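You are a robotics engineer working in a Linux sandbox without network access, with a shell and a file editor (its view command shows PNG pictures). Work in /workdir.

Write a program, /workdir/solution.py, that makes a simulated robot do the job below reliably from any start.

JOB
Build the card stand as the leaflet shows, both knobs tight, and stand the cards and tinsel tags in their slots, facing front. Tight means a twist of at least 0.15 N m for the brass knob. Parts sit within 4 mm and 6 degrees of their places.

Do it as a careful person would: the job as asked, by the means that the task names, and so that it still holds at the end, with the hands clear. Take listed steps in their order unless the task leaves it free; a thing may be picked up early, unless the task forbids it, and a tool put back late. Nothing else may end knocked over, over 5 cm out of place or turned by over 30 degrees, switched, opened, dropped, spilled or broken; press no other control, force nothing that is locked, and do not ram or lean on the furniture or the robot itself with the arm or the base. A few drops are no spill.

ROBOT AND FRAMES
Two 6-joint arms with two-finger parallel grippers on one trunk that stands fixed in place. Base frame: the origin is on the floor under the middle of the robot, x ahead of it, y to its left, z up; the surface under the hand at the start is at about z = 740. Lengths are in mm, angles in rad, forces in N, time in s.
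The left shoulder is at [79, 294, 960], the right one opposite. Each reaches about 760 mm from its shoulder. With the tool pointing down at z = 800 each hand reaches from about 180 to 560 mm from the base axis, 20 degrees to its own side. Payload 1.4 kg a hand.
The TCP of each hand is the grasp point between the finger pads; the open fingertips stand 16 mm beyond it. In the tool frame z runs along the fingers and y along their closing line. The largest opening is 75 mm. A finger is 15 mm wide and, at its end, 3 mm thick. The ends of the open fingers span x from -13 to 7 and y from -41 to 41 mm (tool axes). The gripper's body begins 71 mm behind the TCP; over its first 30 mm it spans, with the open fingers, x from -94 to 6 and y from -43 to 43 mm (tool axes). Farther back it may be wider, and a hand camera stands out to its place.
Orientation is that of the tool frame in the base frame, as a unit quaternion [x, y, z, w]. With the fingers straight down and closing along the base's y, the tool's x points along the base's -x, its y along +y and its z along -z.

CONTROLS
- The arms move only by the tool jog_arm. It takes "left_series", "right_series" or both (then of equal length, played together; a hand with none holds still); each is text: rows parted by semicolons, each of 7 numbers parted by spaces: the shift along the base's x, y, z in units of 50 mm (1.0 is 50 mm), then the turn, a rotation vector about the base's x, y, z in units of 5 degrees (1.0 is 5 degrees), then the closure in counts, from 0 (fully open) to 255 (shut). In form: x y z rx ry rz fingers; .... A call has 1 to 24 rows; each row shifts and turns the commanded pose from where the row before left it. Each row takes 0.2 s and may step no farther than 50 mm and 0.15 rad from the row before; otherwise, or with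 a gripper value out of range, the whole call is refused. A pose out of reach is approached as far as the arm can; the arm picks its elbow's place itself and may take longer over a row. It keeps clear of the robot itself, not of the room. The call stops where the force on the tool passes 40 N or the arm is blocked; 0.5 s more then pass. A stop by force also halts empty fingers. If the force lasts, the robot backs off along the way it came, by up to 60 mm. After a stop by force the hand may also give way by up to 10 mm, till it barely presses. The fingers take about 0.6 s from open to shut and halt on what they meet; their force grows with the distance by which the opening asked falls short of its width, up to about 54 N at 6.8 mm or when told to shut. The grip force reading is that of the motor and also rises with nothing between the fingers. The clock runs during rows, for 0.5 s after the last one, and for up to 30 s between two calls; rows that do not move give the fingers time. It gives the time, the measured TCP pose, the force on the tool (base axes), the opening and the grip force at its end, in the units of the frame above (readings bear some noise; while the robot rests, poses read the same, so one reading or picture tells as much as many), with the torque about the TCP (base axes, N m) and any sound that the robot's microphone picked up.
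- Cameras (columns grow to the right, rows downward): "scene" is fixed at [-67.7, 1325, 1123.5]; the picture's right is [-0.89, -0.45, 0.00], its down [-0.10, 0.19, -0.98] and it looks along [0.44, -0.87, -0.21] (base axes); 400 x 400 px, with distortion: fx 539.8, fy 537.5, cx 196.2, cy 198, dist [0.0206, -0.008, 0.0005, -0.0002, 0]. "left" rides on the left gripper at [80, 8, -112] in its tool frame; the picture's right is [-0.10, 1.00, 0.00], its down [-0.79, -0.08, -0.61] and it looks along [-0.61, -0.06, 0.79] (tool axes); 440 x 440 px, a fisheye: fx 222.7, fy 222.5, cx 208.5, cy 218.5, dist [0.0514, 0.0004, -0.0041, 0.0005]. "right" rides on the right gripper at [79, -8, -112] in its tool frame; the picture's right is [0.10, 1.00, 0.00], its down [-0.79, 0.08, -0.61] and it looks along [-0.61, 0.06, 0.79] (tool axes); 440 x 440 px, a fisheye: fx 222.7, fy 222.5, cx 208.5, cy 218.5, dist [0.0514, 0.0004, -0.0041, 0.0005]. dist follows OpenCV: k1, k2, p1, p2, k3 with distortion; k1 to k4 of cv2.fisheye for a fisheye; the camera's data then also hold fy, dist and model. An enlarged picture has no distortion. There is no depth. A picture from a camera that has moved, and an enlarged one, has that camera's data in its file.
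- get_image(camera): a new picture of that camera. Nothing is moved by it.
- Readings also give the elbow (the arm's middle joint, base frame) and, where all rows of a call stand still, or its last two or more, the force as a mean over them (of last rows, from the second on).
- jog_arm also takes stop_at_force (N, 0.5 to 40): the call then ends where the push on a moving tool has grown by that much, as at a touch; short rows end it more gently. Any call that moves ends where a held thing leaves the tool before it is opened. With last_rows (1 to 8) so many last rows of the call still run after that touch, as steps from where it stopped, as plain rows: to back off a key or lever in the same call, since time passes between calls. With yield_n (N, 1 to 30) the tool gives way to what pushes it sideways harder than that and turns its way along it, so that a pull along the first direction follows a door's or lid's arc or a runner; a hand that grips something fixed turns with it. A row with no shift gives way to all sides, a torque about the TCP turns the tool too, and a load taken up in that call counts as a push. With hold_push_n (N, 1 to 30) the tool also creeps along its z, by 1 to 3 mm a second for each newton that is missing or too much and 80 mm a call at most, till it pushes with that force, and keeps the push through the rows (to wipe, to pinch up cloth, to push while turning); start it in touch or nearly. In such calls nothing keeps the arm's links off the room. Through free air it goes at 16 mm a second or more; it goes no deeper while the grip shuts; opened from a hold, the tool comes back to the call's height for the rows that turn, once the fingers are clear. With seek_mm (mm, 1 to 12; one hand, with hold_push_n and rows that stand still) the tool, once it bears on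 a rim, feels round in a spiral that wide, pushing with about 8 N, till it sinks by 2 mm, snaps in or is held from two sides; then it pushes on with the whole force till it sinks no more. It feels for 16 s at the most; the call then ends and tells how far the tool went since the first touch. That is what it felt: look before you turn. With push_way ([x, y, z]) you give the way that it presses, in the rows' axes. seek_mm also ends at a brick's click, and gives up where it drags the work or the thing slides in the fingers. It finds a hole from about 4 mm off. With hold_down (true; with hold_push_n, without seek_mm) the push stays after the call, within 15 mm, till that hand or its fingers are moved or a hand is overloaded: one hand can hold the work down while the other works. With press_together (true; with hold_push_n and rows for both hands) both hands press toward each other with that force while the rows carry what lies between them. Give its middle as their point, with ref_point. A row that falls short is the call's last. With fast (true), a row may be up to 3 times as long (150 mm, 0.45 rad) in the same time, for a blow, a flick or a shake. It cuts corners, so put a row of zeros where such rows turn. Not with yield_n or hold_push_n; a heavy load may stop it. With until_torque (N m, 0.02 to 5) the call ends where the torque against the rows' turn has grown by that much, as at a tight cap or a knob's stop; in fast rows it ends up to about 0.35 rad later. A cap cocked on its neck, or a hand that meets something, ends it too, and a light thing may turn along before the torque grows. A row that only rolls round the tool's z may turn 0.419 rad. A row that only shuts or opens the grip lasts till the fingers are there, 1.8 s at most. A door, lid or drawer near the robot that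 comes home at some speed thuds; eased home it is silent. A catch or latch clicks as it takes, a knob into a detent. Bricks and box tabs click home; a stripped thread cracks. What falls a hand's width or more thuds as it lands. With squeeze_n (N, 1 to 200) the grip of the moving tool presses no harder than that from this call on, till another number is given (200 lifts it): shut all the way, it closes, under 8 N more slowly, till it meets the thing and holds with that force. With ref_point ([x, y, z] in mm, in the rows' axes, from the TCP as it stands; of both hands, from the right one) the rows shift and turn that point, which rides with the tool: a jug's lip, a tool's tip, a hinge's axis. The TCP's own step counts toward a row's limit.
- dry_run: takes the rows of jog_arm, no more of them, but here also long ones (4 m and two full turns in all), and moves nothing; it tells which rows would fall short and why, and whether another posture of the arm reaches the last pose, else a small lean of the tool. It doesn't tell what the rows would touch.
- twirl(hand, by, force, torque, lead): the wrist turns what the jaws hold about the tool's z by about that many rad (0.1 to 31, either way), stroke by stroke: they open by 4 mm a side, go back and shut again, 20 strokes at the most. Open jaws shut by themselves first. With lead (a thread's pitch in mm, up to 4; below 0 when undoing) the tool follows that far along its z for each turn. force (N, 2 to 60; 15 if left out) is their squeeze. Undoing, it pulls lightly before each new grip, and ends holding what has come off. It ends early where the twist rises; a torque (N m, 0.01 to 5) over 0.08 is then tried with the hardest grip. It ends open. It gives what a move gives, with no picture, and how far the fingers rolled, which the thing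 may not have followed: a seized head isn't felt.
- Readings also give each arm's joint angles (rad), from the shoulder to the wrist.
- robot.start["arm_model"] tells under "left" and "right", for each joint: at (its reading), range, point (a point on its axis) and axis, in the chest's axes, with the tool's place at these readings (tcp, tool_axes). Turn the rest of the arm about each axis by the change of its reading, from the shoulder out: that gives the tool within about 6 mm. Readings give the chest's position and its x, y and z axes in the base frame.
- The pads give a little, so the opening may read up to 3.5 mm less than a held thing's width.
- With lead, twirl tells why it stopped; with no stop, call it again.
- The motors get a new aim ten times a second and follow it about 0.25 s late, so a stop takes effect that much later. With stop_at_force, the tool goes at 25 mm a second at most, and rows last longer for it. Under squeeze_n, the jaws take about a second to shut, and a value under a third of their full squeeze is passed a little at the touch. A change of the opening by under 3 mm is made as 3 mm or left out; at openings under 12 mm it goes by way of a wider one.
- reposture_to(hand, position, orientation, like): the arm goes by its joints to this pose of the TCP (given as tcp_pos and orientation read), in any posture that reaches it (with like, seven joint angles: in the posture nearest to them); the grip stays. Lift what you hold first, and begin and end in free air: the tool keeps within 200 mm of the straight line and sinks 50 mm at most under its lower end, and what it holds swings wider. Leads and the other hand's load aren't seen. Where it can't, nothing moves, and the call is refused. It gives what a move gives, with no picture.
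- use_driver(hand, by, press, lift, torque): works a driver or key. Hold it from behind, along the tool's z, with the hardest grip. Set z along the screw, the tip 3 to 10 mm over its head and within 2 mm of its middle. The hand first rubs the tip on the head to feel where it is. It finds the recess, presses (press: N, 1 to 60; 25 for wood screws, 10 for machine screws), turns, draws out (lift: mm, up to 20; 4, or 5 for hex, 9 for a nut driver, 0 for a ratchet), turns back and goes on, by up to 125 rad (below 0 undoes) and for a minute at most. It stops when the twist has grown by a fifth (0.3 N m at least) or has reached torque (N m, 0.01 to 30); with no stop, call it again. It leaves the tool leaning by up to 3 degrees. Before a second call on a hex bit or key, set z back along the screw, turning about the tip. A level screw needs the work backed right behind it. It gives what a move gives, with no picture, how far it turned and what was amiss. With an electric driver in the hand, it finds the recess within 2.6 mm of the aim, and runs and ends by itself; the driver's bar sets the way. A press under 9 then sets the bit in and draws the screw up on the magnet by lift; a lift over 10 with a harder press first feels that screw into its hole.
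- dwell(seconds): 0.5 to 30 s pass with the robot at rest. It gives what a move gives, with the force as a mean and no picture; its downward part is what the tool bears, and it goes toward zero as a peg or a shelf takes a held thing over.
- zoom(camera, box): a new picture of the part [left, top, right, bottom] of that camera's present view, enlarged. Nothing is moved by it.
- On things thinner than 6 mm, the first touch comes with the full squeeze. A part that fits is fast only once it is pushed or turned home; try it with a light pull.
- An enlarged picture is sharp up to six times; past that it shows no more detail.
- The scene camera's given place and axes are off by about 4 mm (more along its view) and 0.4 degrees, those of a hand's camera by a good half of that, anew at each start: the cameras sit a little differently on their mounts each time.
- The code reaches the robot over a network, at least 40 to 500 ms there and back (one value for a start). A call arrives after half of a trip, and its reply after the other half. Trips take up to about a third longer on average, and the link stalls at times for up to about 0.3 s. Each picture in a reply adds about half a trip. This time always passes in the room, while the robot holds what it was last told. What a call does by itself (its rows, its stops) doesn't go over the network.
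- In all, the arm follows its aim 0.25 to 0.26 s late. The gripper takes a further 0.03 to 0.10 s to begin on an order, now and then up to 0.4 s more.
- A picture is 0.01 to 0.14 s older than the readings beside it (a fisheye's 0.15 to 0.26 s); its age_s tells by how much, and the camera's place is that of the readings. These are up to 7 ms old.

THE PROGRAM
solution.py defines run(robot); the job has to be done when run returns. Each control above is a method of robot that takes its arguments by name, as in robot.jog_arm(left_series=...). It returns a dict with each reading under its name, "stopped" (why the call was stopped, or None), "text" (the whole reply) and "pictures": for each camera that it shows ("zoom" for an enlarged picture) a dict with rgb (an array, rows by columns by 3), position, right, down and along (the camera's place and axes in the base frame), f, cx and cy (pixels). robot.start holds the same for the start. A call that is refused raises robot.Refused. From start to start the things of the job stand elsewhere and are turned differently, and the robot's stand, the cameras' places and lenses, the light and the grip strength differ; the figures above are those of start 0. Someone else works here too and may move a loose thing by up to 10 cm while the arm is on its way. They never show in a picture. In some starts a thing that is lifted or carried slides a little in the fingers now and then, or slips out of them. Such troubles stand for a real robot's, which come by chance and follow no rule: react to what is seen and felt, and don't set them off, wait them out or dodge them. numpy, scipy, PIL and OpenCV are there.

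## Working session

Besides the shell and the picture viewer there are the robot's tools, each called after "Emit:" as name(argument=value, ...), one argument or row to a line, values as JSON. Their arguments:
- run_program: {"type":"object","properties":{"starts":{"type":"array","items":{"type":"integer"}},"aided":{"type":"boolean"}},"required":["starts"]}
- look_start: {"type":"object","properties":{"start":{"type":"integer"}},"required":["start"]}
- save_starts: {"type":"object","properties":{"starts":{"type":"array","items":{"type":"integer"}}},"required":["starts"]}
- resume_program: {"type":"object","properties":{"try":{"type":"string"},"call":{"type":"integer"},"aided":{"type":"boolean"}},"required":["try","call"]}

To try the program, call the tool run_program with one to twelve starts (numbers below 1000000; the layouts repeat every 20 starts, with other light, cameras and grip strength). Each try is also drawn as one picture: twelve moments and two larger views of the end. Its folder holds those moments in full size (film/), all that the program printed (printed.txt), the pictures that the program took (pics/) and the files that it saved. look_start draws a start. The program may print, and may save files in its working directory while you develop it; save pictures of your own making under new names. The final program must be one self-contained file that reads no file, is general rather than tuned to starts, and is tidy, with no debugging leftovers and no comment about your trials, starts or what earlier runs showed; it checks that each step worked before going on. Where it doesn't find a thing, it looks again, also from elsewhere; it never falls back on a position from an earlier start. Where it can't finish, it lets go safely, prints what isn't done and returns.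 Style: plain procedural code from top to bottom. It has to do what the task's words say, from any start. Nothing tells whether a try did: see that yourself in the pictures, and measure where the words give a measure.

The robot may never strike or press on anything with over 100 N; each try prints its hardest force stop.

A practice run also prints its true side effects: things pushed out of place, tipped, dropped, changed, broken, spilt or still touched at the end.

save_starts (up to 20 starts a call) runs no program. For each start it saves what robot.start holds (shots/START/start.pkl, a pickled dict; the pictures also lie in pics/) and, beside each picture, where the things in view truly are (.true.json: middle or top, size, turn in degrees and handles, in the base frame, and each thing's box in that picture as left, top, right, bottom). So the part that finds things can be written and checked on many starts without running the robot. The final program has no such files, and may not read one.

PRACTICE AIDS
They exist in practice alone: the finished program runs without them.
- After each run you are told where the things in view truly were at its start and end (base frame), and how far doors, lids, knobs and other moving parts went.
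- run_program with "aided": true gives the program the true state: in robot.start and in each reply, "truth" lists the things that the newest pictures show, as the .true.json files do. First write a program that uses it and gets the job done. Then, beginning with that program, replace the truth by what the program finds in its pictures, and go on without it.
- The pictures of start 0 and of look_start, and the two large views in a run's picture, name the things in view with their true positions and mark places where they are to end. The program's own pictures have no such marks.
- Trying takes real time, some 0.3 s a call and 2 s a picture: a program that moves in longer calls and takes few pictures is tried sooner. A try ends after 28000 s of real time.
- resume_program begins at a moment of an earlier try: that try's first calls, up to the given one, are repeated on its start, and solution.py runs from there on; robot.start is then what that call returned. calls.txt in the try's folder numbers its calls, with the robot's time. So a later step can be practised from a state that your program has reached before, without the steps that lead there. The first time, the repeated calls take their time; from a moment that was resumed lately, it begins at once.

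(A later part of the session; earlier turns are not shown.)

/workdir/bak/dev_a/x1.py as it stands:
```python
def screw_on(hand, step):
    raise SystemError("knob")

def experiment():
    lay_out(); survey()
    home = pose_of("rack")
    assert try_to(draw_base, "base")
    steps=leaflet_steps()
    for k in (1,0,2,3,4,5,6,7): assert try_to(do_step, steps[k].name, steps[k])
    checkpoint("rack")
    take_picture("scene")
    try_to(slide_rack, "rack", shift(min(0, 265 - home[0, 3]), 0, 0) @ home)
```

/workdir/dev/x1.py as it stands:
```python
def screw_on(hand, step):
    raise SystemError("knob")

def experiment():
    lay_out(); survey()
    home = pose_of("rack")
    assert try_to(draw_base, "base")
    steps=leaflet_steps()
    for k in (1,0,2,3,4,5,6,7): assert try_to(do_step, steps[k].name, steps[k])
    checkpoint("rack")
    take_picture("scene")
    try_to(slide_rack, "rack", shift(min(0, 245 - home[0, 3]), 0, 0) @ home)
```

```bash
cd /workdir/dev; cat p8_job.py
```

```text
# ---------------------------------------------------------------- taking hold and letting go

def look(camera, names, points):
    """Measures these things in one picture. Gives their fits."""
    pic = take_picture(camera, points)
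    return [measure(camera, pic, name) for name in names]


def pinch(hand, goal, back, width, within=2):
    """Brings the open hand, which stands off from a pose, to that pose and shuts it on something so wide.
    Gives how far from the pose it was."""
    settle(hand, goal, PAD, goal[:3, 2], (within,) * 3, 3, straight(hand, goal, goal @ back))
    off = pose_step(inv(goal) @ pose_of(hand))
    if np.linalg.norm(off[:3]) > 6:
        raise Trouble("the %s hand does not get to its grip" % hand)
    set_opening(hand, 0)
    if not width - 4.5 < now.reply[hand + "_width"] < width + 4:
        raise Trouble("the %s hand did not shut on what it should" % hand)
    return off


def release(hand, opening, back):
    """Takes the strain off the arm, opens the fingers and draws the hand back."""
    send({hand: aims_along(hand, [joints_now(hand)])[-1:]})
    set_opening(hand, opening)
    follow(hand, straight(hand, pose_of(hand) @ back), 0.4)


def close_on(hand, name, grip, askew=0):
    arm, opening = now.arms[hand], now.arms[hand].opening
    try:
        off = pinch(hand, pose_of(name) @ turn_z(askew) @ grip.pose, grip.back, grip.width)
    except Trouble:
        release(hand, opening, grip.back)
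        raise
    held = grip.pose @ step_pose(off * (1, 0, 1, 0, 1, 0))
    turn = adjoint(held @ PAD)
    doubt = np.diag(np.linalg.solve(turn, np.linalg.solve(turn, relation(name, hand)[2]).T)) * (2, 0, 2, 0, 2, 0)
    put(name, hand, inv(held), turn @ (spread((1.5, 0.4, 1.5), (0.7, 1.5, 0.7)) + np.diag(doubt)) @ turn.T)
    arm.held, arm.width = name, grip.width


def pick_up(name, places):
    thing = now.things[name]
    if thing.parent is None:
        refind(name)
    pick = choose_pick(name, places)
    hand = pick.hand
    relabel(name, pick.twin)
    now.arms[hand].opening = pick.opening
    travel(hand, joints_for(hand, pick.tool @ pick.grip.back)[0])
    pic = take_picture(hand, corners_of(name), 30)
    if thing.parent:
        measure(hand, pic, thing.parent, whole=True)
    if not measure(hand, pic, name).good:
        raise Trouble("the %s is not where it was" % name)
    close_on(hand, name, pick.grip, pick.askew)
    follow(hand, straight(hand, shift(0, 0, 35) @ pose_of(hand)), 0.35)
    return hand


def let_go(hand, parent):
    arm, back = now.arms[hand], present_grip(hand).back
    attach(arm.held, parent)
    arm.held = None
    release(hand, arm.width + 12, back)


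def hand_over(hand, grip, meeting):
    taker, name = other(hand), now.arms[hand].held
    travel(hand, meeting)
    now.arms[taker].opening = grip.width + 20
    travel(taker, joints_for(taker, pose_of(name) @ grip.pose @ grip.back)[0], alone=True)
    fits = [look(camera, [name], corners_of(name))[0] for camera in (hand, taker)]
    if not any(fit.good for fit in fits):
        raise Trouble("the %s is not seen in the hand" % name)
    back = present_grip(hand).back
    close_on(taker, name, grip)
    now.arms[hand].held = None
    set_opening(hand, now.arms[hand].width + 16)
    follow(hand, straight(hand, pose_of(hand) @ back), 0.4)
    return taker


# ---------------------------------------------------------------- sliding the base and the rack within reach

def slide(name, grips, width, slack, goals):
    """Takes a thing that stands on the table in these grips ({hand: the tool's pose in it}) and slides it to each goal."""
    back = shift(0, 0, -40)
    for hand, grip in grips.items():
        now.arms[hand].opening = width + slack
        travel(hand, joints_for(hand, pose_of(name) @ grip @ back)[0])
        if not measure(hand, take_picture(hand), name, whole=True).good:
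            raise Trouble("the %s is not where it was" % name)
    start = pose_of(name)
    try:
        for hand, grip in grips.items():
            pinch(hand, start @ grip, back, width, slack / 5)
        for goal in goals:
            step, push = pose_step(inv(start) @ goal), 3.5 * unit((goal - start)[:3, 3])
            poses = [start @ step_pose(step * part) for part in np.linspace(0, 1, 3 + int(np.linalg.norm(step[:3]) / 6))[1:]]
            lags = {hand: np.zeros(3) for hand in grips}
            for _ in range(4):
                aims = {hand: [] for hand in grips}
                for (hand, grip), T in product(grips.items(), poses):
                    q = joints_for(hand, T @ grip)[0]
                    aims[hand].append(aim_at(hand, q, give(hand, q, (T @ grip @ PAD)[:3, 3], lags[hand], push)))
                if send(aims):
                    raise Trouble("the %s does not slide" % name)
                short = {hand: ((goal @ grip - pose_of(hand)) @ PAD)[:3, 3] * (1, 1, 0) for hand, grip in grips.items()}
                say("     short", short, now.reply[hand + "_width"])
                if max(map(np.linalg.norm, short.values())) < 5:
                    break
                lags, poses = {hand: lags[hand] + np.clip(short[hand], -20, 20) for hand in grips}, [goal] * 3
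            start = goal
    finally:
        for hand in grips:
            release(hand, width + slack, back)
        put(name, None, start, spread((8, 8, 2), (0.3, 0.3, 2)))
    refind(name)


def draw_base():
    """Slides the base toward the robot by its two sockets, so that the hands reach the top bar. The post tray
    in front of it is moved along only where that is needed, and by 3 cm at the most."""
    base = pose_of("base")
    touch = apply(pose_of("post tray"), [(41, -162, 0), (41, 106, 0)])[:, 0] + 85
    x = max(455, min(touch.max() + 12, 480), touch.mean() - 18)
    if x > base[0, 3] - 12:
        return
    grips = {hand: shift(65, 148 * SIDE[hand], 44) @ tool_pose((0, 0, 0), 0, 45) @ inv(PAD) for hand in HANDS}
    stops = [x - 12, x] if x < touch.max() + 8 else [x]
    slide("base", grips, 32, 26, [shift(stop, base[1, 3], base[2, 3]) for stop in stops])
    if len(stops) > 1:
        refind("post tray")


def slide_rack(goal):
    """Slides the rack by the wall in front of its first slot."""
    if np.linalg.norm((goal - pose_of("rack"))[:2, 3]) > 20:
        slide("rack", {"right": shift(-20, 38, 17) @ tool_pose((0, 0, 0), -90) @ inv(PAD)}, 30, 6, [goal])


# ---------------------------------------------------------------- setting a part into its seat

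def glide(hand, step, pivot, poses, sweep, push=(0, 0, 0), twist=0.0, period=6):
    """Leads a pose that rides on the held part through these poses over its seat, pushing (N), while the wrist
    sweeps it to and fro (mm across and along) and twists it (N mm)."""
    seat, tool, path, extras = seat_of(step), inv(now.things[step.name].pose @ pivot), [], []
    for k, pose in enumerate(poses):
        phase, fade = 2 * np.pi * (k + 1) / period, min(1, (len(poses) - 1 - k) / 3)
        way = np.array([np.sin(phase), np.cos(phase), 0]) * (*sweep, 0) * fade
        path.append(joints_for(hand, seat @ pose @ tool)[0])
        extras.append(give(hand, path[-1], (seat @ pose)[:3, 3], seat[:3, :3] @ way, seat[:3, :3] @ push * min(1, (k + 1) / 4),
                           twist * np.sin(0.6 * phase) * fade))
    creep(hand, path, extras)
    say("     glide ", pretty(pose_step(inv(seat) @ pose_of(step.name) @ pivot)), np.array(end_heights(step)), now.reply[hand + "_contact_force"])


def ramp(start, end, count):
    """Poses from one (y, z, tilt) to another."""
    return [shift(0, y, z) @ turn_x(tilt) for y, z, tilt in np.linspace(start, end, count + 1)[1:]]


def end_heights(step):
    """How high the two ends of a part's foot stand over its seat."""
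    half = min(MODELS[now.things[step.name].kind]["high"][1], 148 if step.name == "bar" else 118)
    return apply(inv(seat_of(step)) @ pose_of(step.name), [(0, -half, 0), (0, half, 0)])[:, 2]


def is_seated(step):
    off = off_seat(step)
    say("   seated?", step.name, pretty(off), end_heights(step))
    return np.all(np.abs(off[:2]) < 3.5) and np.abs(end_heights(step)).max() < 3 and np.linalg.norm(off[3:5]) < 6 * DEG


def hover(hand, step, pivot, pose, recheck, within):
    """Brings a pose that rides on the held part to rest at a pose over its seat, by the cameras."""
    def goal():
        point = now.things[step.name].pose @ pivot
        return seat_of(step) @ pose @ inv(point), point

    settle(hand, *goal(), -UP, (4, 4, 3), 2)
    recheck()
    if np.any(np.abs(miss(hand, *goal())[:3]) > within) or np.linalg.norm(miss(hand, *goal())[3:]) > 0.6 * DEG:
        settle(hand, *goal(), -UP, within, 3)


def slot_in(hand, step, recheck):
    """Dips one corner of a flat part into its slot, slides it to the slot's end, and rights the part."""
    half, rim = MODELS[now.things[step.name].kind]["high"][1], step.depth
    end = np.sign(apply(inv(seat_of(step)), arm_chain(hand, joints_now(hand))[1][4])[1])
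    corner, tilt, inset, wall = shift(0, end * half, 0), -end * min(4, np.degrees(4 / half)), end * (half - 4), end * (half + 1.5)
    hover(hand, step, corner, shift(0, inset, rim + 4) @ turn_x(tilt), recheck, (1.2, 2, 1.5))
    glide(hand, step, corner, ramp((inset, rim + 3, tilt), (inset, rim - 6, tilt), 21), (5, 1))
    if end_heights(step).min() > rim - 2:
        return False
    for push in (1.0, 2.0):
        poses = ramp((inset, rim - 5, tilt), (wall, rim - 4, tilt), 5) + ramp((wall, rim - 4, tilt), (wall, rim - 5, 0), 11)
        glide(hand, step, corner, poses, (2.5, 1), (0, end * push, 0), period=4)
        if end_heights(step).max() < rim - 2:
            glide(hand, step, np.eye(4), ramp((0, rim - 5, 0), (0, -1, 0), 9), (2.5, 2), period=4)
            return True
    return False


def lay_in(hand, step, recheck):
    """Lowers a rail into the notches of the sides, feeling to and fro for them."""
    rim = step.depth
    hover(hand, step, np.eye(4), shift(0, 0, rim + 4), recheck, (1, 1.2, 2.5))
    glide(hand, step, np.eye(4), ramp((0, rim + 3, 0), (0, 10, 0), 5) + ramp((0, 10, 0), (0, 2, 0), 19), (4.5, 1.5), twist=90)
    if end_heights(step).max() > 6.5:
        return False
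    glide(hand, step, np.eye(4), ramp((0, 2, 0), (0, -3, 0), 8), (2.5, 2.5), period=4)
    return True


def drop_in(hand, step, recheck):
    """Lowers a post into its socket, feeling round for it."""
    rim = step.depth
    hover(hand, step, np.eye(4), shift(0, 0, rim + 4), recheck, (1, 1, 2))
    glide(hand, step, np.eye(4), ramp((0, rim + 3, 0), (0, rim - 8, 0), 20), (2.2, 2.2), period=4)
    if end_heights(step).max() > rim - 4:
        return False
    glide(hand, step, np.eye(4), ramp((0, rim - 8, 0), (0, 0, 0), 16), (2, 2), period=4)
    return True


def thread_on(hand, step, recheck):
    """Lowers the bar over both studs, feeling round for them."""
    rim = step.depth
    hover(hand, step, np.eye(4), shift(0, 0, rim + 4), recheck, (0.8, 0.8, 2))
    glide(hand, step, np.eye(4), ramp((0, rim + 3, 0), (0, rim - 3, 0), 8), (0, 0))
    if end_heights(step).max() > rim - 2:
        glide(hand, step, np.eye(4), ramp((0, rim - 3, 0), (0, rim - 6, 0), 24), (7, 7), twist=120, period=5)
    if end_heights(step).max() > rim - 3:
        return False
    glide(hand, step, np.eye(4), ramp((0, rim - 6, 0), (0, -1, 0), 18), (1.5, 1.5), period=4)
    return True


def come_over(hand, step):
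    """Brings the held part over its seat and the other hand's camera to a view of both.
    Gives the tool's pose there, and a function that measures them with some cameras."""
    name, watcher = step.name, other(hand)
    thing, supports = now.things[name], [n for n, _ in step.supports]
    above = seat_of(step) @ shift(0, 0, step.depth + 22) @ inv(thing.pose)
    travel(hand, joints_for(hand, above)[0])
    low, high = MODELS[thing.kind]["low"], MODELS[thing.kind]["high"]
    points = apply(seat_of(step), list(product((-15, 15), (low[1] - 12, high[1] + 12), (-10, step.depth + 25 + min(high[2], 100)))))
    landmarks = ["bar"] + supports if thing.kind == "knob" else supports
    go_and_view(watcher, [name] + landmarks, points)

    def recheck(cameras=(hand, watcher)):
        fits = np.array([[fit.good for fit in look(camera, landmarks + [name], points)] for camera in cameras])
        if not fits[:, -1].any():
            raise Trouble("the %s is not seen" % name)
        if not fits[:, :-1].any():
            raise Trouble("the place for the %s is not seen" % name)

    recheck()
    return above, recheck


def insert(hand, step):
    name, kind = step.name, now.things[step.name].kind
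    above, recheck = come_over(hand, step)
    way_in = lay_in if kind.endswith("rail") else {"post": drop_in, "bar": thread_on}.get(kind, slot_in)
    for _ in range(3):
        down = way_in(hand, step, recheck)
        loosen(name, play_of(name) / 4)
        if down:
            recheck()
            if is_seated(step):
                break
        follow(hand, straight(hand, above), 0.3)
    else:
        raise Trouble("the %s does not go in" % name)
    let_go(hand, step.supports[0][0] if len(step.supports) == 1 else "base")
    loosen(name, play_of(name))
    recheck([other(hand)])
    if not is_seated(step):
        raise Trouble("the %s does not sit right" % name)


# ---------------------------------------------------------------- one step of the leaflet

def do_step(step):
    name = step.name
    places = places_for(step, grips_of(now.things[name].kind))
    hand = now.things[name].parent if now.things[name].parent in HANDS else pick_up(name, places)
    for _ in range(4):
        place, grip, meeting = choose_handover(hand, step, places)
        if place:
            break
        hand = hand_over(hand, grip, meeting)
    else:
        raise Trouble("no way to place the " + name)
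    relabel(name, inv(place.twin))
    (screw_on if now.things[name].kind == "knob" else insert)(hand, step)


def take_stock(name):
    """After a trouble, finds out whether a part is still in the hand, and else where it is."""
    thing = now.things[name]
    hand = thing.parent
    if hand in HANDS:
        loosen(name, play_of(name))
        if now.reply[hand + "_width"] > now.arms[hand].width - 4.5 and look(hand, [name], corners_of(name))[0].good:
            return refind("base")
        attach(name, None)
        now.arms[hand].held = None
        middle = corners_of(name).mean(0)
        put(name, None, shift(middle[0], middle[1], TABLE_Z) @ ways_to_lie(thing.kind)[0], spread(30, 20))
    refind(name)


def try_to(action, name, *arguments):
    """Tells whether an action on a thing worked within a few attempts."""
    for attempt in range(4):
        try:
            if attempt:
                take_stock(name)
            action(*arguments)
            return True
        except (Trouble, now.robot.Refused) as trouble:
            print("%s: %s" % (name, trouble))
            say("TROUBLE", name, trouble)
    return False
```

```bash
cd /workdir/dev; cat p5_motion.py p4_world.py
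```

```text
# ---------------------------------------------------------------- keeping clear

LEVERS = np.array([600, 600, 450, 280, 230, 130])      # about how far the hand goes for a rad of each joint


class Trouble(Exception):
    """A step did not work."""


def other(hand):
    return HANDS[hand == "left"]


def blocks_of(scene):
    """Six planes and eight corners for each block of these (model, pose)."""
    return np.concatenate([np.concatenate([m["blocks"][:, :6] @ inv(T), m["blocks"][:, 6:] @ T.T], 1) for m, T in scene])


def gap(a, b):
    """At least so far apart are two sets of blocks; below zero they overlap."""
    def outside(a, b):
        corners = b[:, 6:].transpose(1, 0, 2).reshape(-1, 4)
        return (a[:, :6].reshape(-1, 4) @ corners.T).reshape(len(a), 6, 8, len(b)).min(2).max(1)
    return np.maximum(outside(a, b), outside(b, a).T).min()


def placed(name):
    return MODELS[now.things[name].kind], pose_of(name)


def fixtures(skip=()):
    """The blocks of all that the hands do not hold."""
    names = [n for n, thing in now.things.items() if thing.kind and thing.parent not in HANDS and n not in skip]
    return blocks_of([placed(n) for n in names] + now.furniture)


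def arm_blocks(hand):
    arm = now.arms[hand]
    return blocks_of(arm_links(hand, joints_now(hand), arm.opening) + ([placed(arm.held)] if arm.held else []))


def clearance(hand, q, opening, room, rival=None, load=None):
    """The gap between an arm, with a load (model, pose in the tool), and the room or the other arm."""
    links = arm_links(hand, q, opening)
    carried = [(load[0], links[0][1] @ load[1])] if load else []
    body = blocks_of(carried + links)
    least = gap(body[:-1], room)
    if rival is not None:
        least = min(least, gap(body, rival) - 8)
    if load:
        least = min(least, gap(body[:len(load[0]["blocks"])], body[-3:]))
    return least


def load_of(hand):
    held = now.arms[hand].held
    return (MODELS[now.things[held].kind], now.things[held].pose) if held else None


def find_path(hand, goal, margins=(28, 16, 7)):
    """Joint positions that lead to the goal well clear of everything, or None."""
    start, room, rival, load = joints_now(hand), fixtures(), arm_blocks(other(hand)), load_of(hand)
    opening = now.arms[hand].opening
    ends = [(q, clearance(hand, q, opening, room, rival, load)) for q in (start, goal)]
    if ends[1][1] < -3:
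        return None

    def free(q, margin):
        need = min([margin] + [g - 2 + 0.005 * margin * np.linalg.norm((q - end) * LEVERS) for end, g in ends])
        return clearance(hand, q, opening, room, rival, load) > need

    def way_is_free(a, b, margin):
        count = int(np.linalg.norm((b - a) * LEVERS) / 14) + 2
        return all(free(a + (b - a) * k / count, margin) for k in sorted(range(1, count), key=lambda k: -(k & -k)))

    if way_is_free(start, goal, margins[0]):
        return [start, goal]
    tools = [arm_links(hand, q, opening)[0][1] for q in (start, goal)]
    for margin in margins:
        drawn = [joints_for(hand, shift(-x, 0, z) @ T @ shift(0, 0, -back))[0] for T in tools
                 for x, z, back in ((0, 35, 0), (15, 70, 0), (0, 120, 0), (40, 170, 0), (0, 0, 45), (0, 40, 80), (60, 60, 0))]
        for k in range(1600 // margin):
            between = start + (goal - start) * now.rng.choice([0, 1, now.rng.random()])
            lifted = shift(*now.rng.normal((-20, 0, 90), 45)) @ arm_links(hand, between, opening)[0][1]
            drawn.append(joints_for(hand, lifted)[0] if k % 2 else
                         between + (park_joints(hand) - between) * now.rng.uniform(0, 0.7) + now.rng.normal(size=6) * 60 / LEVERS)
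        drawn = np.clip(drawn, JOINT_LOW + 0.08, JOINT_HIGH - 0.08)
        nodes, checked = np.array([start, goal] + [q for q in drawn if q[2] > 0.5 and free(q, margin)]), set()
        lengths = np.linalg.norm((nodes[:, None] - nodes) * LEVERS, axis=2)
        lengths = lengths + 50 + 0.002 * lengths ** 2 * (np.minimum.outer(*[np.arange(len(nodes))] * 2) < 2)
        for _ in range(200):
            total, before = dijkstra(lengths, indices=1, return_predecessors=True)
            if total[0] > 1e5:
                break
            route = [0]
            while route[-1] != 1:
                route.append(before[route[-1]])
            for i, j in zip(route, route[1:]):
                if (i, j) not in checked and not way_is_free(nodes[i], nodes[j], margin):
                    lengths[i, j] = lengths[j, i] = 1e6
                    break
                checked.add((i, j))
            else:
                return nodes[route]
    return None


# ---------------------------------------------------------------- moving

DEAD_BAND = np.array([5, 10, 10, 7, 6, 6]) / 1000       # friction holds each joint within this of its aim
STIFFNESS = np.array([80, 80, 80, 5, 5, 5]) * 1000.0    # N mm a rad
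BIG_JOINTS = np.array([1, 1, 1, 0, 0, 0])
UP = np.array([0, 0, 1.0])


def send(aims, **options):
    """Plays rows that lead to these aims ({hand: poses as they are read}). Tells why it was stopped."""
    steps = {hand: [(a, b[:3, 3] - a[:3, 3], rotvec(b[:3, :3] @ a[:3, :3].T)) for a, b in zip([now.arms[hand].aim] + poses, poses)]
             for hand, poses in aims.items()}
    parts = 1 + np.max([[int(max(np.linalg.norm(way) / 49, np.linalg.norm(turn) / 0.148)) for _, way, turn in each]
                        for each in steps.values()], axis=0)
    aims = {hand: [frame(rot_of(turn * k / n) @ T[:3, :3], T[:3, 3] + way * k / n)
                   for (T, way, turn), n in zip(steps[hand], parts) for k in range(1, n + 1)] for hand in aims}
    for first in range(0, max(map(len, aims.values())), 24):
        series, before = {}, {hand: read_joints(hand) for hand in HANDS}
        for hand, poses in aims.items():
            arm, rows = now.arms[hand], []
            for T in poses[first:first + 24]:
                step = [*(T[:3, 3] - arm.aim[:3, 3]) / 50, *rotvec(T[:3, :3] @ arm.aim[:3, :3].T) / (5 * DEG)]
                rows.append(" ".join("%.5f" % v for v in step) + " %d" % round(255 * (1 - arm.opening / 75)))
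                arm.aim = T
            series[hand + "_series"] = ";".join(rows)
        now.reply = now.robot.jog_arm(**series, **options)
        for hand in aims:
            arm_moved(hand, np.abs(read_joints(hand) - before[hand]).sum())
            lag = pose_step(inv(read_pose(hand)) @ now.arms[hand].aim)
            if now.reply["stopped"] or np.linalg.norm(lag[:3]) > 45 or np.linalg.norm(lag[3:]) > 15 * DEG:
                for each in aims:
                    now.arms[each].aim = read_pose(each)
                return now.reply["stopped"] or "the %s arm fell short" % hand
    return None


def readings_for(hand, q):
    """The joint readings at which the arm truly stands at these joint angles."""
    goal, guess = arm_links(hand, q, 0)[0][1], q - now.arms[hand].error[:6]
    T, slope = arm_truth(hand, guess)
    weight = np.array([1, 1, 1, 200, 200, 200])
    J = slope[:, :6] * weight[:, None]
    return guess + np.linalg.solve(J.T @ J + 200 * np.eye(6), J.T @ (pose_step(inv(T) @ goal) * weight))


def aims_along(hand, path, pace=1.0):
    """Aims for rows along a path of joint angles, easing in and out."""
    sag = now.arms[hand].sag
    path = [arm_joints(hand, now.arms[hand].aim)[0]] + [readings_for(hand, q) - sag for q in path]
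    fine = np.vstack([np.linspace(a, b, 2 + int(np.abs(b - a).max() / 0.05))[1:] for a, b in zip(path, path[1:])])
    fine = np.vstack([path[0], fine])
    poses = [arm_pose(hand, q) for q in fine]
    steps = np.array([pose_step(inv(a) @ b) for a, b in zip(poses, poses[1:])])
    rows = np.max([np.linalg.norm(steps[:, :3], axis=1) / 44, np.linalg.norm(steps[:, 3:], axis=1) / 0.135,
                   np.abs(np.diff(fine, axis=0)).max(1) / 0.2], axis=0)
    clock = np.concatenate([[0], np.cumsum(rows + 1e-6)]) / pace
    speeds = np.concatenate([[0.5], np.ones(max(0, int(clock[-1]))), [0.5, 0.2]])
    times = np.cumsum(speeds) / speeds.sum() * clock[-1]
    return [arm_pose(hand, [np.interp(t, clock, column) for column in fine.T]) for t in times]


def follow(hand, path, pace=1.0):
    play(hand, aims_along(hand, path, pace))


def straight(hand, goal, start=None):
    """Joint angles along the straight way of the tool to a pose."""
    start = pose_of(hand) if start is None else start
    step = pose_step(inv(start) @ goal)
    count = 1 + int(max(np.linalg.norm(step[:3]) / 15, np.linalg.norm(step[3:]) / 0.1))
    return [joints_for(hand, start @ step_pose(step * k / count))[0] for k in range(1, count + 1)]


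def park_joints(hand):
    return joints_for(hand, tool_pose((270, 440 * SIDE[hand], 1010), 15 * SIDE[hand], 20, 15 * SIDE[hand]))[0]


def park(hand):
    path = find_path(hand, park_joints(hand))
    if path is not None and np.abs(path[0] - path[-1]).max() > 0.1:
        follow(hand, path[1:])


def travel(hand, goal, alone=False):
    """Takes the arm to these joint angles; unless alone, the other arm moves aside if it is in the way."""
    path = find_path(hand, goal, (28, 16))
    if path is None:
        if not alone:
            park(other(hand))
        path = find_path(hand, goal)
    if path is None:
        raise Trouble("no free way for the %s arm" % hand)
    follow(hand, path[1:])


def set_opening(hand, opening, **options):
    now.arms[hand].opening = float(np.clip(opening, 0, 75))
    send({hand: [now.arms[hand].aim]}, **options)


def give(hand, q, point, way, push=(0, 0, 0), twist=0.0):
    """The step of the joints' aims, mostly the soft wrist's, that shifts a point which rides on the tool
    this way, and also pushes there (N) and twists about the upright (N mm)."""
    _, points, axes = arm_chain(hand, q)
    J = np.cross(axes, point - points).T
    return (J.T @ (np.linalg.solve(J / STIFFNESS @ J.T, way) + push) + axes[:, 2] * twist) / STIFFNESS


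def aim_at(hand, q, extra=0.0):
    return arm_pose(hand, readings_for(hand, q) - now.arms[hand].sag + extra)


def play(hand, aims, **options):
    stopped = send({hand: aims}, **options)
    if stopped:
        raise Trouble(stopped)


def miss(hand, goal, point):
    """The step from a pose that rides on the tool to where it is with the tool at its goal."""
    return pose_step(inv(pose_of(hand) @ point) @ goal @ point)


def settle(hand, goal, point, way, within, tries=3, lead_in=()):
    """Brings a pose that rides on the tool to rest where it is with the tool at its goal, ready to go on this way.
    The big joints arrive going that way, which takes up their friction; the wrist is shaken free of its own."""
    arm, q = now.arms[hand], joints_for(hand, goal)[0]
    going = np.where(joints_for(hand, shift(*way) @ goal)[0] - q > -3e-4, 1, -1) * BIG_JOINTS
    arm.sag, arm.going = arm.sag - DEAD_BAND * (going - arm.going), going
    for attempt in range(tries):
        behind = -DEAD_BAND * going
        far = np.linalg.norm(miss(hand, goal, point)[:3]) > 10
        aims = aims_along(hand, list(lead_in) + [q + 3 * behind], 0.5)[:-1] if far else [aim_at(hand, q, 3 * behind)]
        for back, shake in zip((3, 2.2, 1.6, 1.1, 0.7, 0.4, 0.2, 0, 0), (25, -22, 19, -16, 13, -10, 8, -6, 0)):
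            aims.append(aim_at(hand, q, back * behind + shake * (1 - BIG_JOINTS) / 1000))
        play(hand, aims)
        lead_in, off = (), miss(hand, goal, point)
        gain = 0.95 if np.linalg.norm(off[:3]) > 2.5 else 0.5
        arm.sag = np.clip(arm.sag + gain * np.clip(joints_now(hand) - q, -0.06, 0.06), -0.15, 0.15)
        say("     settle", pretty(off), arm.sag * 1000)
        if np.all(np.abs(off[:3]) < within) and np.linalg.norm(off[3:]) < 0.8 * DEG * max(1, within[0] / 2):
            return True
    return False


def creep(hand, path, extras):
    """Goes on slowly from where the arm has settled, taking up the friction of each big joint that turns back."""
    arm, aims, turned_at = now.arms[hand], [], path[0]
    for q, extra in zip(path, extras):
        going = np.where((q - turned_at) * arm.going < -0.002, -arm.going, arm.going)
        turned_at = np.where((q - turned_at) * going > 0, q, turned_at)
        arm.sag, arm.going = arm.sag - DEAD_BAND * (going - arm.going), going
        aims.append(aim_at(hand, q, extra))
    play(hand, aims)


# ---------------------------------------------------------------- what is known of the world
# One Kalman filter holds the errors of both arms and the pose of each thing and camera on its parent.

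now = SimpleNamespace()
PAD = shift(0, 0, 8)        # the middle of the pads, in the tool
ARM_SPREAD = np.concatenate([DEG * np.array([0.8, 0.6, 0.6, 2, 2, 2]),               # joint offsets
                             DEG * np.array([0.01, 0.06, 0.06, 0.3, 0.3, 0.3]),      # give for each N m
                             [5, 5, 5], [0.3 * DEG] * 3, [2, 2, 2],                  # shoulder, forearm
                             [0.6] * 3, [0.15 * DEG] * 3])                           # the rest; changes with posture


def add_state(cov):
    n = len(now.cov)
    now.cov = block_diag(now.cov, cov)
    return slice(n, len(now.cov))


def add_thing(name, kind, parent, pose, cov):
    now.things[name] = SimpleNamespace(kind=kind, parent=parent, pose=pose, at=add_state(cov), done=False)


def read_pose(hand):
    return frame(Rotation.from_quat(now.reply[hand + "_orientation"]).as_matrix(), now.reply[hand + "_tcp_pos"])


def read_joints(hand):
    return np.array(now.reply[hand + "_joint angles"])[[0, 1, 3, 4, 5, 6]]


def begin(robot):
    now.robot, now.reply, now.cov, now.things, now.arms = robot, robot.start, np.zeros((0, 0)), {}, {}
    now.rng, now.furniture = np.random.default_rng(0), [(TABLE, np.eye(4)), (TRUNK, np.eye(4))]
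    now.meetings = {hand: [] for hand in HANDS}
    now.lenses = {camera: prepare(picture) for camera, picture in robot.start["pictures"].items()}
    now.gains = {camera: np.ones(3) for camera in now.lenses}
    for hand in HANDS:
        now.arms[hand] = SimpleNamespace(error=np.zeros(len(ARM_SPREAD)), at=add_state(np.diag(ARM_SPREAD ** 2)),
                                         aim=read_pose(hand), sag=np.zeros(6), going=np.zeros(6), opening=75.0, held=None)
        mount = inv(read_pose(hand)) @ now.lenses[hand]["pose"]
        add_thing(hand + " camera", None, hand, mount, spread(1.5, 0.25))
    add_thing("scene camera", None, None, now.lenses["scene"]["pose"], spread(5, 0.5))


def arm_truth(hand, q):
    """Where the tool truly is at these readings, and its step for each of the arm's errors."""
    error = now.arms[hand].error
    T, points, axes = arm_chain(hand, q)
    middles = [points[0], (points[1] + points[2]) / 2, (points[2] + points[3]) / 2, (points[3] + points[4]) / 2,
               points[4], apply(T, (-44, 0, -115))]
    mass = np.array([0, 1.4, 1.0, 0.45, 0.4, 0.7])
    torque = np.array([np.cross(mass[j:] @ (middles[j:] - points[j]), (0, 0, -0.00981)) @ axes[j] for j in range(6)])
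    q = q + error[:6] + error[6:12] * torque
    T, J = arm_pose(hand, q), arm_jacobian(hand, q)
    forearm = turn_z(-SIDE[hand] * q[0] / DEG) @ turn_y((q[1] + q[2]) / DEG)
    slope = np.hstack([J, J * torque, adjoint(inv(T) @ shift(*points[0])), adjoint(inv(T) @ forearm)[:, :3], np.eye(6)])
    return T @ step_pose(slope[:, 12:] @ error[12:]), slope


def locate(name):
    """The pose of a thing or hand, and its step for each entry of the filter's state."""
    slope = np.zeros((6, len(now.cov)))
    if name is None:
        return np.eye(4), slope
    if name in HANDS:
        q = read_joints(name)
        T, slope[:, now.arms[name].at] = arm_truth(name, q)
        return T @ inv(arm_pose(name, q)) @ read_pose(name), slope
    thing = now.things[name]
    T, slope = locate(thing.parent)
    slope = adjoint(inv(thing.pose)) @ slope
    slope[:, thing.at] = np.eye(6)
    return T @ thing.pose, slope


def pose_of(name):
    return locate(name)[0]


def relation(name, other):
    """The pose of a thing as seen from another, with its slope and covariance."""
    (T, slope), (origin, origin_slope) = locate(name), locate(other)
    T = inv(origin) @ T
    slope = slope - adjoint(inv(T)) @ origin_slope
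    return T, slope, slope @ now.cov @ slope.T


def correct(slope, step, information):
    """Takes in a measured step; information is the inverse of its covariance and may be singular."""
    gain = now.cov @ slope.T @ np.linalg.solve(np.eye(6) + information @ slope @ now.cov @ slope.T, information)
    change = gain @ step
    now.cov -= gain @ slope @ now.cov
    now.cov = (now.cov + now.cov.T) / 2
    for arm in now.arms.values():
        arm.error += change[arm.at]
    for thing in now.things.values():
        thing.pose = thing.pose @ step_pose(change[thing.at])


def loosen(name, cov):
    """The thing may have moved by this much along and about its own axes."""
    at = now.things[name].at
    now.cov[at, at] += cov


def play_of(name):
    """How a thing may move unnoticed: in the fingers, on the table, or in its slot."""
    thing = now.things[name]
    if thing.parent in HANDS:
        turn = adjoint(inv(thing.pose) @ PAD)
        return turn @ spread((2, 0.3, 2), (0.5, 4, 0.5)) @ turn.T
    if thing.parent is None:
        turn = adjoint(inv(frame(thing.pose[:3, :3])))
        return turn @ spread((4, 4, 0.1 if thing.kind == "base" else 4), (0.02, 0.02, 1.2) if thing.kind == "base" else 1.5) @ turn.T
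    return spread((1, 2, 3), (2, 2.5, 1))


def attach(name, parent):
    """The thing rides on another parent from now on."""
    thing = now.things[name]
    thing.pose, slope, _ = relation(name, parent)
    thing.parent = parent
    now.cov[thing.at] = slope @ now.cov
    now.cov[:, thing.at] = now.cov @ slope.T


def put(name, parent, pose, cov):
    """Forgets where the thing was."""
    thing = now.things[name]
    thing.parent, thing.pose = parent, pose
    now.cov[thing.at] = now.cov[:, thing.at] = 0
    now.cov[thing.at, thing.at] = cov


def arm_moved(hand, turned):
    """The part of the arm's error that no model explains drifts as the joints turn."""
    arm = now.arms[hand]
    keep, rest = np.exp(-turned / 0.5), slice(arm.at.stop - 6, arm.at.stop)
    arm.error[-6:] *= keep
    now.cov[rest] *= keep
    now.cov[:, rest] *= keep
    now.cov[rest, rest] += np.diag(ARM_SPREAD[-6:] ** 2) * (1 - keep ** 2) + spread(0.25, 0.05) * (turned > 0)


def riders(name):
    """The thing and all that rides on it."""
    return [name] + [n for child, thing in now.things.items() if thing.parent == name and thing.kind for n in riders(child)]


def arm_links(hand, q, opening):
    """The arm's models and their poses at true joint angles."""
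    T, points, _ = arm_chain(hand, q)
    mount, plane = shift(*now.arms[hand].error[12:15]), turn_z(-SIDE[hand] * q[0] / DEG)
    links = [(hand_model(round(opening)), mount @ T)]
    for model, j in ((WRIST, 3), (FOREARM_LINK, 2), (UPPER_LINK, 1)):
        links.append((model, mount @ shift(*points[j]) @ plane @ turn_y(q[1:j + 1].sum() / DEG)))
    return links


def joints_for(hand, T):
    """True joint angles for a true pose of the tool, and the room that their readings leave to the limits."""
    error = now.arms[hand].error
    q, room = arm_joints(hand, shift(*-error[12:15]) @ T)
    return q, min(room + 0.02, np.min(q - error[:6] - JOINT_LOW), np.min(JOINT_HIGH - q + error[:6]))


def joints_now(hand):
    return joints_for(hand, pose_of(hand))[0]


def world_scene():
    """The names of all things, and the models and poses of these, the table and the arms."""
    names = [name for name, thing in now.things.items() if thing.kind]
    scene = [(MODELS[now.things[name].kind], pose_of(name)) for name in names] + [(TABLE, np.eye(4))]
    for hand in HANDS:
        scene += arm_links(hand, joints_now(hand), now.reply[hand + "_width"])
    return names, scene
```

```bash
cd /workdir/dev; python3 mk.py x1.py; cat harness.py; cat mk.py
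```

```text
1971 lines


# ================================================================ development harness
import pickle, base64, zlib, time, traceback
np.set_printoptions(precision=1, suppress=True, linewidth=170)
DEV = SimpleNamespace(calls=0, pics=0, shot=0, truth=None, log=[], t0=time.time())
TRUE_NAMES = {"stand base": "base", "stepped side": "side", "top bar": "bar", "tinsel tag": "tag"}


class Spy:
    def __init__(self, robot):
        self.robot, self.start, self.Refused = robot, robot.start, robot.Refused

    def __getattr__(self, name):
        def call(**kw):
            r = getattr(self.robot, name)(**kw)
            DEV.calls += 1
            DEV.pics += name in ("zoom", "get_image")
            if r.get("truth") and name in ("zoom", "get_image"):
                DEV.truth = r["truth"]
            if r.get("stopped"):
                say("STOPPED", r["stopped"])
            DEV.log.append((DEV.calls, name, kw, {k: v for k, v in r.items() if k != "pictures"}))
            return r
        return call


def say(*a):
    print("%4d" % DEV.calls, *a, file=open("say.txt", "a"))


def pretty(step):
    return "[%5.1f %5.1f %5.1f |%5.1f %5.1f %5.1f]" % tuple(step / [1, 1, 1, DEG, DEG, DEG])


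def freeze():
    d = {k: v for k, v in vars(now).items() if k not in ("robot", "lenses")}
    d["reply"] = {k: v for k, v in now.reply.items() if k not in ("pictures", "truth")}
    d["lenses"] = {c: dict({k: v for k, v in l.items() if k not in ("rgb", "image")}, image=np.zeros((l["image"].shape[0], 1))) for c, l in now.lenses.items()}
    return pickle.dumps(d)


def checkpoint(label):
    open("state_%04d.pkl" % DEV.calls, "wb").write(freeze())
    say("==", label, "t=%.0f real=%.0f pics=%d" % (now.reply["time_s"], time.time() - DEV.t0, DEV.pics), "cpu=%.0f" % time.process_time())


_measure, _take_picture = measure, take_picture


def take_picture(camera, *a, **k):
    pic = _take_picture(camera, *a, **k)
    pic["call"] = DEV.calls
    open("look_%04d.pkl" % DEV.calls, "wb").write(zlib.compress(pickle.dumps((camera, {k: v for k, v in pic.items() if k != "image"}, freeze(), DEV.truth)), 1))
    return pic


def measure(camera, pic, name, *a, **k):
    fit = _measure(camera, pic, name, *a, **k)
    if VERBOSE or not fit.good:
        say("   %s %-11s m%.2f w%4.1f c%.2f %s %s" % (camera[0], name, fit.matched, fit.weight, fit.colour, pretty(fit.step), "" if fit.good else "BAD"))
    return fit


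def traced(name, show=lambda *a: ""):
    inner = globals()[name]

    def outer(*a, **k):
        if name in CHECKPOINTS:
            checkpoint(name + " " + str(show(*a)))
        else:
            say(" ", name, show(*a))
        return inner(*a, **k)
    globals()[name] = outer


CHECKPOINTS = ("do_step", "insert", "screw_on")
traced("do_step", lambda s, *a: s.name)
traced("insert", lambda h, s, *a: h + " " + s.name)
traced("refind", lambda n: n)
traced("slide", lambda n, g, w, s, goals: "%s %s" % (n, [T[:2, 3] for T in goals]))
traced("hand_over", lambda h, *a: h)
traced("close_on", lambda h, n, g, *a: "%s %s pad %s z %s" % (h, n, (g.pose @ PAD)[:3, 3], g.pose[:3, 2].round(2)))
_run = run


def run(robot):
    spy = Spy(robot)
    try:
        if STATE:
            vars(now).update(pickle.loads(zlib.decompress(base64.b64decode(STATE))))
            now.robot, DEV.calls = spy, FIRST_CALL
            experiment()
        elif FRESH:
            begin(spy)
            experiment()
        else:
            _run(spy)
    except Exception:
        say(traceback.format_exc())
        print(traceback.format_exc()[-300:])
    checkpoint("end")
    pickle.dump(DEV.log, open("log.pkl", "wb"))
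"""python3 mk.py [final] | [exp.py [RUN CALL]] [-q]"""
import sys,glob,base64,zlib
args=[a for a in sys.argv[1:] if a!='-q']
src=''.join(open(f).read() for f in sorted(glob.glob('/workdir/dev/p[1-9]_*.py')))
if args[:1]!=['final']:
    state,call=None,0
    if len(args)>2:
        call=int(args[2]); f=sorted(glob.glob(f'/workdir/runs/{args[1]}*/state_{call:04d}.pkl'))[0]
        state=base64.b64encode(zlib.compress(open(f,'rb').read())).decode()
    src+=open('/workdir/dev/harness.py').read()+f'\nSTATE={state!r}\nFIRST_CALL={call}\nFRESH={len(args)==1}\nVERBOSE={"-q" not in sys.argv}\n'
    if args: src+=open('/workdir/dev/'+args[0]).read()
compile(src,'solution.py','exec')
open('/workdir/solution.py','w').write(src); print(len(src.splitlines()),'lines')
```

Emit:
run_program(
  starts=[2,5,8],
  aided=true,
)

```text
start 2: the program ran to its end; ended at 48 s after 29 calls; force stops 0; side effects: none; picture: runs/021_start2/film.png
truly, at the start (base frame, mm): stand base middle [552.0, -75.0, 768.0], turned -93.0 degrees; stepped side middle [393.0, -438.0, 804.0], turned -90.0 degrees; stepped side middle [473.0, -438.0, 804.0], turned -90.0 degrees; red rail middle [520.0, 253.0, 770.0], turned 11.0 degrees; green rail middle [492.0, 442.0, 759.0], turned 159.0 degrees; blue rail middle [530.0, 202.0, 770.0], turned 11.0 degrees; post middle [357.0, 4.0, 753.0], turned 95.0 degrees; post middle [401.0, 8.0, 753.0], turned 95.0 degrees; top bar middle [510.0, 304.0, 767.0], turned 11.0 degrees; tinsel tag middle [414.0, -315.0, 795.0], turned -90.0 degrees; tinsel tag middle [456.0, -315.0, 795.0], turned -90.0 degrees; tinsel tag middle [542.0, -315.0, 795.0], turned -90.0 degrees; tinsel tag middle [628.0, -315.0, 795.0], turned -90.0 degrees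; tinsel tag middle [370.0, -315.0, 795.0], turned -90.0 degrees; tinsel tag middle [500.0, -315.0, 795.0], turned -90.0 degrees; tinsel tag middle [585.0, -315.0, 795.0], turned -90.0 degrees
truly, at the end (base frame, mm): stand base middle [484.0, -75.0, 768.0], turned -92.0 degrees; stepped side middle [393.0, -438.0, 804.0], turned -90.0 degrees; stepped side middle [473.0, -438.0, 804.0], turned -90.0 degrees; red rail middle [520.0, 253.0, 770.0], turned 11.0 degrees; green rail middle [492.0, 442.0, 759.0], turned 159.0 degrees; blue rail middle [530.0, 202.0, 770.0], turned 11.0 degrees; post middle [340.0, 8.0, 753.0], turned 94.0 degrees; post middle [383.0, 6.0, 753.0], turned 94.0 degrees; top bar middle [510.0, 304.0, 767.0], turned 11.0 degrees; tinsel tag middle [413.0, -315.0, 795.0], turned -90.0 degrees; tinsel tag middle [456.0, -315.0, 795.0], turned -90.0 degrees; tinsel tag middle [542.0, -315.0, 795.0], turned -90.0 degrees; tinsel tag middle [628.0, -315.0, 795.0], turned -90.0 degrees; tinsel tag middle [370.0, -315.0, 795.0], turned -90.0 degrees; tinsel tag middle [499.0, -315.0, 795.0], turned -90.0 degrees; tinsel tag middle [585.0, -315.0, 795.0], turned -90.0 degrees
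base: the base does not slide
base: the right arm fell short
base: the left arm fell short
base: the base is not where it was
Traceback (most recent call last):
  File "solution.py", line 1947, in run
    experiment()
    ~~~~~~~~~~^^
  File "solution.py", line 1966, in experiment
    assert try_to(draw_base, "base")
           ~~~~~~^^^^^^^^^^^^^^^^^^^
AssertionError

start 5: the program ran to its end; ended at 472 s after 197 calls; force stops 0; side effects: share rail red is still touched; picture: runs/021_start5/film.png
truly, at the start (base frame, mm): stand base middle [424.0, 97.0, 768.0], turned -89.0 degrees; stepped side middle [232.0, -286.0, 804.0], turned -91.0 degrees; stepped side middle [312.0, -288.0, 804.0], turned -91.0 degrees; red rail middle [364.0, 405.0, 770.0], turned 2.0 degrees; green rail middle [360.0, 509.0, 770.0], turned 2.0 degrees; blue rail middle [366.0, 353.0, 770.0], turned 2.0 degrees; post middle [233.0, 131.0, 753.0], turned 84.0 degrees; post middle [277.0, 126.0, 753.0], turned 84.0 degrees; top bar middle [362.0, 457.0, 767.0], turned 2.0 degrees; tinsel tag middle [254.0, -164.0, 795.0], turned -91.0 degrees; tinsel tag middle [297.0, -164.0, 795.0], turned -91.0 degrees; tinsel tag middle [383.0, -166.0, 795.0], turned -91.0 degrees; tinsel tag middle [469.0, -167.0, 795.0], turned -91.0 degrees; tinsel tag middle [211.0, -163.0, 795.0], turned -91.0 degrees; tinsel tag middle [340.0, -165.0, 795.0], turned -91.0 degrees; tinsel tag middle [426.0, -166.0, 795.0], turned -91.0 degrees
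truly, at the end (base frame, mm): stand base middle [424.0, 97.0, 768.0], turned -89.0 degrees; stepped side middle [403.0, 215.0, 806.0], turned 1.0 degrees; stepped side middle [409.0, -21.0, 806.0], turned 1.0 degrees; red rail middle [363.0, 103.0, 809.0], turned -89.0 degrees; green rail middle [360.0, 509.0, 770.0], turned 2.0 degrees; blue rail middle [366.0, 353.0, 770.0], turned 2.0 degrees; post middle [233.0, 131.0, 753.0], turned 84.0 degrees; post middle [277.0, 126.0, 753.0], turned 84.0 degrees; top bar middle [362.0, 457.0, 767.0], turned 2.0 degrees; tinsel tag middle [254.0, -164.0, 795.0], turned -91.0 degrees; tinsel tag middle [297.0, -164.0, 795.0], turned -91.0 degrees; tinsel tag middle [383.0, -166.0, 795.0], turned -91.0 degrees; tinsel tag middle [469.0, -167.0, 795.0], turned -91.0 degrees; tinsel tag middle [211.0, -163.0, 795.0], turned -91.0 degrees; tinsel tag middle [340.0, -165.0, 795.0], turned -91.0 degrees; tinsel tag middle [426.0, -166.0, 795.0], turned -91.0 degrees
red rail: the red rail does not go in
red rail: the red rail does not go in
red rail: the red rail does not go in
red rail: the red rail does not go in
t):
  File "solution.py", line 1947, in run
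    experiment()
    ~~~~~~~~~~^^
  File "solution.py", line 1968, in experiment
    for k in (1,0,2,3,4,5,6,7): assert try_to(do_step, steps[k].name, steps[k])
                                       ~~~~~~^^^^^^^^^^^^^^^^^^^^^^^^^^^^^^^^^^
AssertionError

start 8: the program ran to its end; ended at 133 s after 65 calls; force stops 1, the hardest at 41 N; side effects: none; picture: runs/021_start8/film.png
truly, at the start (base frame, mm): stand base middle [506.0, 44.0, 768.0], turned -97.0 degrees; stepped side middle [354.0, -331.0, 804.0], turned -92.0 degrees; stepped side middle [434.0, -333.0, 804.0], turned -92.0 degrees; red rail middle [460.0, 348.0, 770.0], turned -5.0 degrees; green rail middle [505.0, 513.0, 751.0], turned 169.0 degrees; blue rail middle [455.0, 297.0, 770.0], turned -5.0 degrees; post middle [304.0, 104.0, 753.0], turned 85.0 degrees; post middle [347.0, 101.0, 753.0], turned 85.0 degrees; top bar middle [464.0, 400.0, 767.0], turned -5.0 degrees; tinsel tag middle [378.0, -208.0, 795.0], turned -92.0 degrees; tinsel tag middle [420.0, -210.0, 795.0], turned -92.0 degrees; tinsel tag middle [506.0, -212.0, 795.0], turned -92.0 degrees; tinsel tag middle [592.0, -214.0, 795.0], turned -92.0 degrees; tinsel tag middle [334.0, -207.0, 795.0], turned -92.0 degrees; tinsel tag middle [464.0, -211.0, 795.0], turned -92.0 degrees; tinsel tag middle [549.0, -213.0, 795.0], turned -92.0 degrees
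truly, at the end (base frame, mm): stand base middle [474.0, 42.0, 768.0], turned -91.0 degrees; stepped side middle [351.0, -329.0, 804.0], turned -92.0 degrees; stepped side middle [425.0, -361.0, 826.0], turned -90.0 degrees; red rail middle [460.0, 348.0, 770.0], turned -5.0 degrees; green rail middle [505.0, 513.0, 751.0], turned 169.0 degrees; blue rail middle [455.0, 297.0, 770.0], turned -5.0 degrees; post middle [304.0, 104.0, 753.0], turned 85.0 degrees; post middle [347.0, 101.0, 753.0], turned 85.0 degrees; top bar middle [464.0, 400.0, 767.0], turned -5.0 degrees; tinsel tag middle [375.0, -207.0, 795.0], turned -92.0 degrees; tinsel tag middle [418.0, -208.0, 795.0], turned -92.0 degrees; tinsel tag middle [504.0, -212.0, 795.0], turned -92.0 degrees; tinsel tag middle [590.0, -215.0, 795.0], turned -92.0 degrees; tinsel tag middle [332.0, -205.0, 795.0], turned -92.0 degrees; tinsel tag middle [461.0, -210.0, 795.0], turned -92.0 degrees; tinsel tag middle [547.0, -214.0, 795.0], turned -92.0 degrees
base: the base does not slide
base: the left arm fell short
side 1: the right hand does not get to its grip
side 1: the right hand does not get to its grip
side 1: stopped in row 9 (right hand): the force on the tool passed its limit at 41 N (the readings are from after the stop); the commanded pose is now the measured one
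side 1: the right hand does not get to its grip
t):
  File "solution.py", line 1947, in run
    experiment()
    ~~~~~~~~~~^^
  File "solution.py", line 1968, in experiment
    for k in (1,0,2,3,4,5,6,7): assert try_to(do_step, steps[k].name, steps[k])
                                       ~~~~~~^^^^^^^^^^^^^^^^^^^^^^^^^^^^^^^^^^
AssertionError
```

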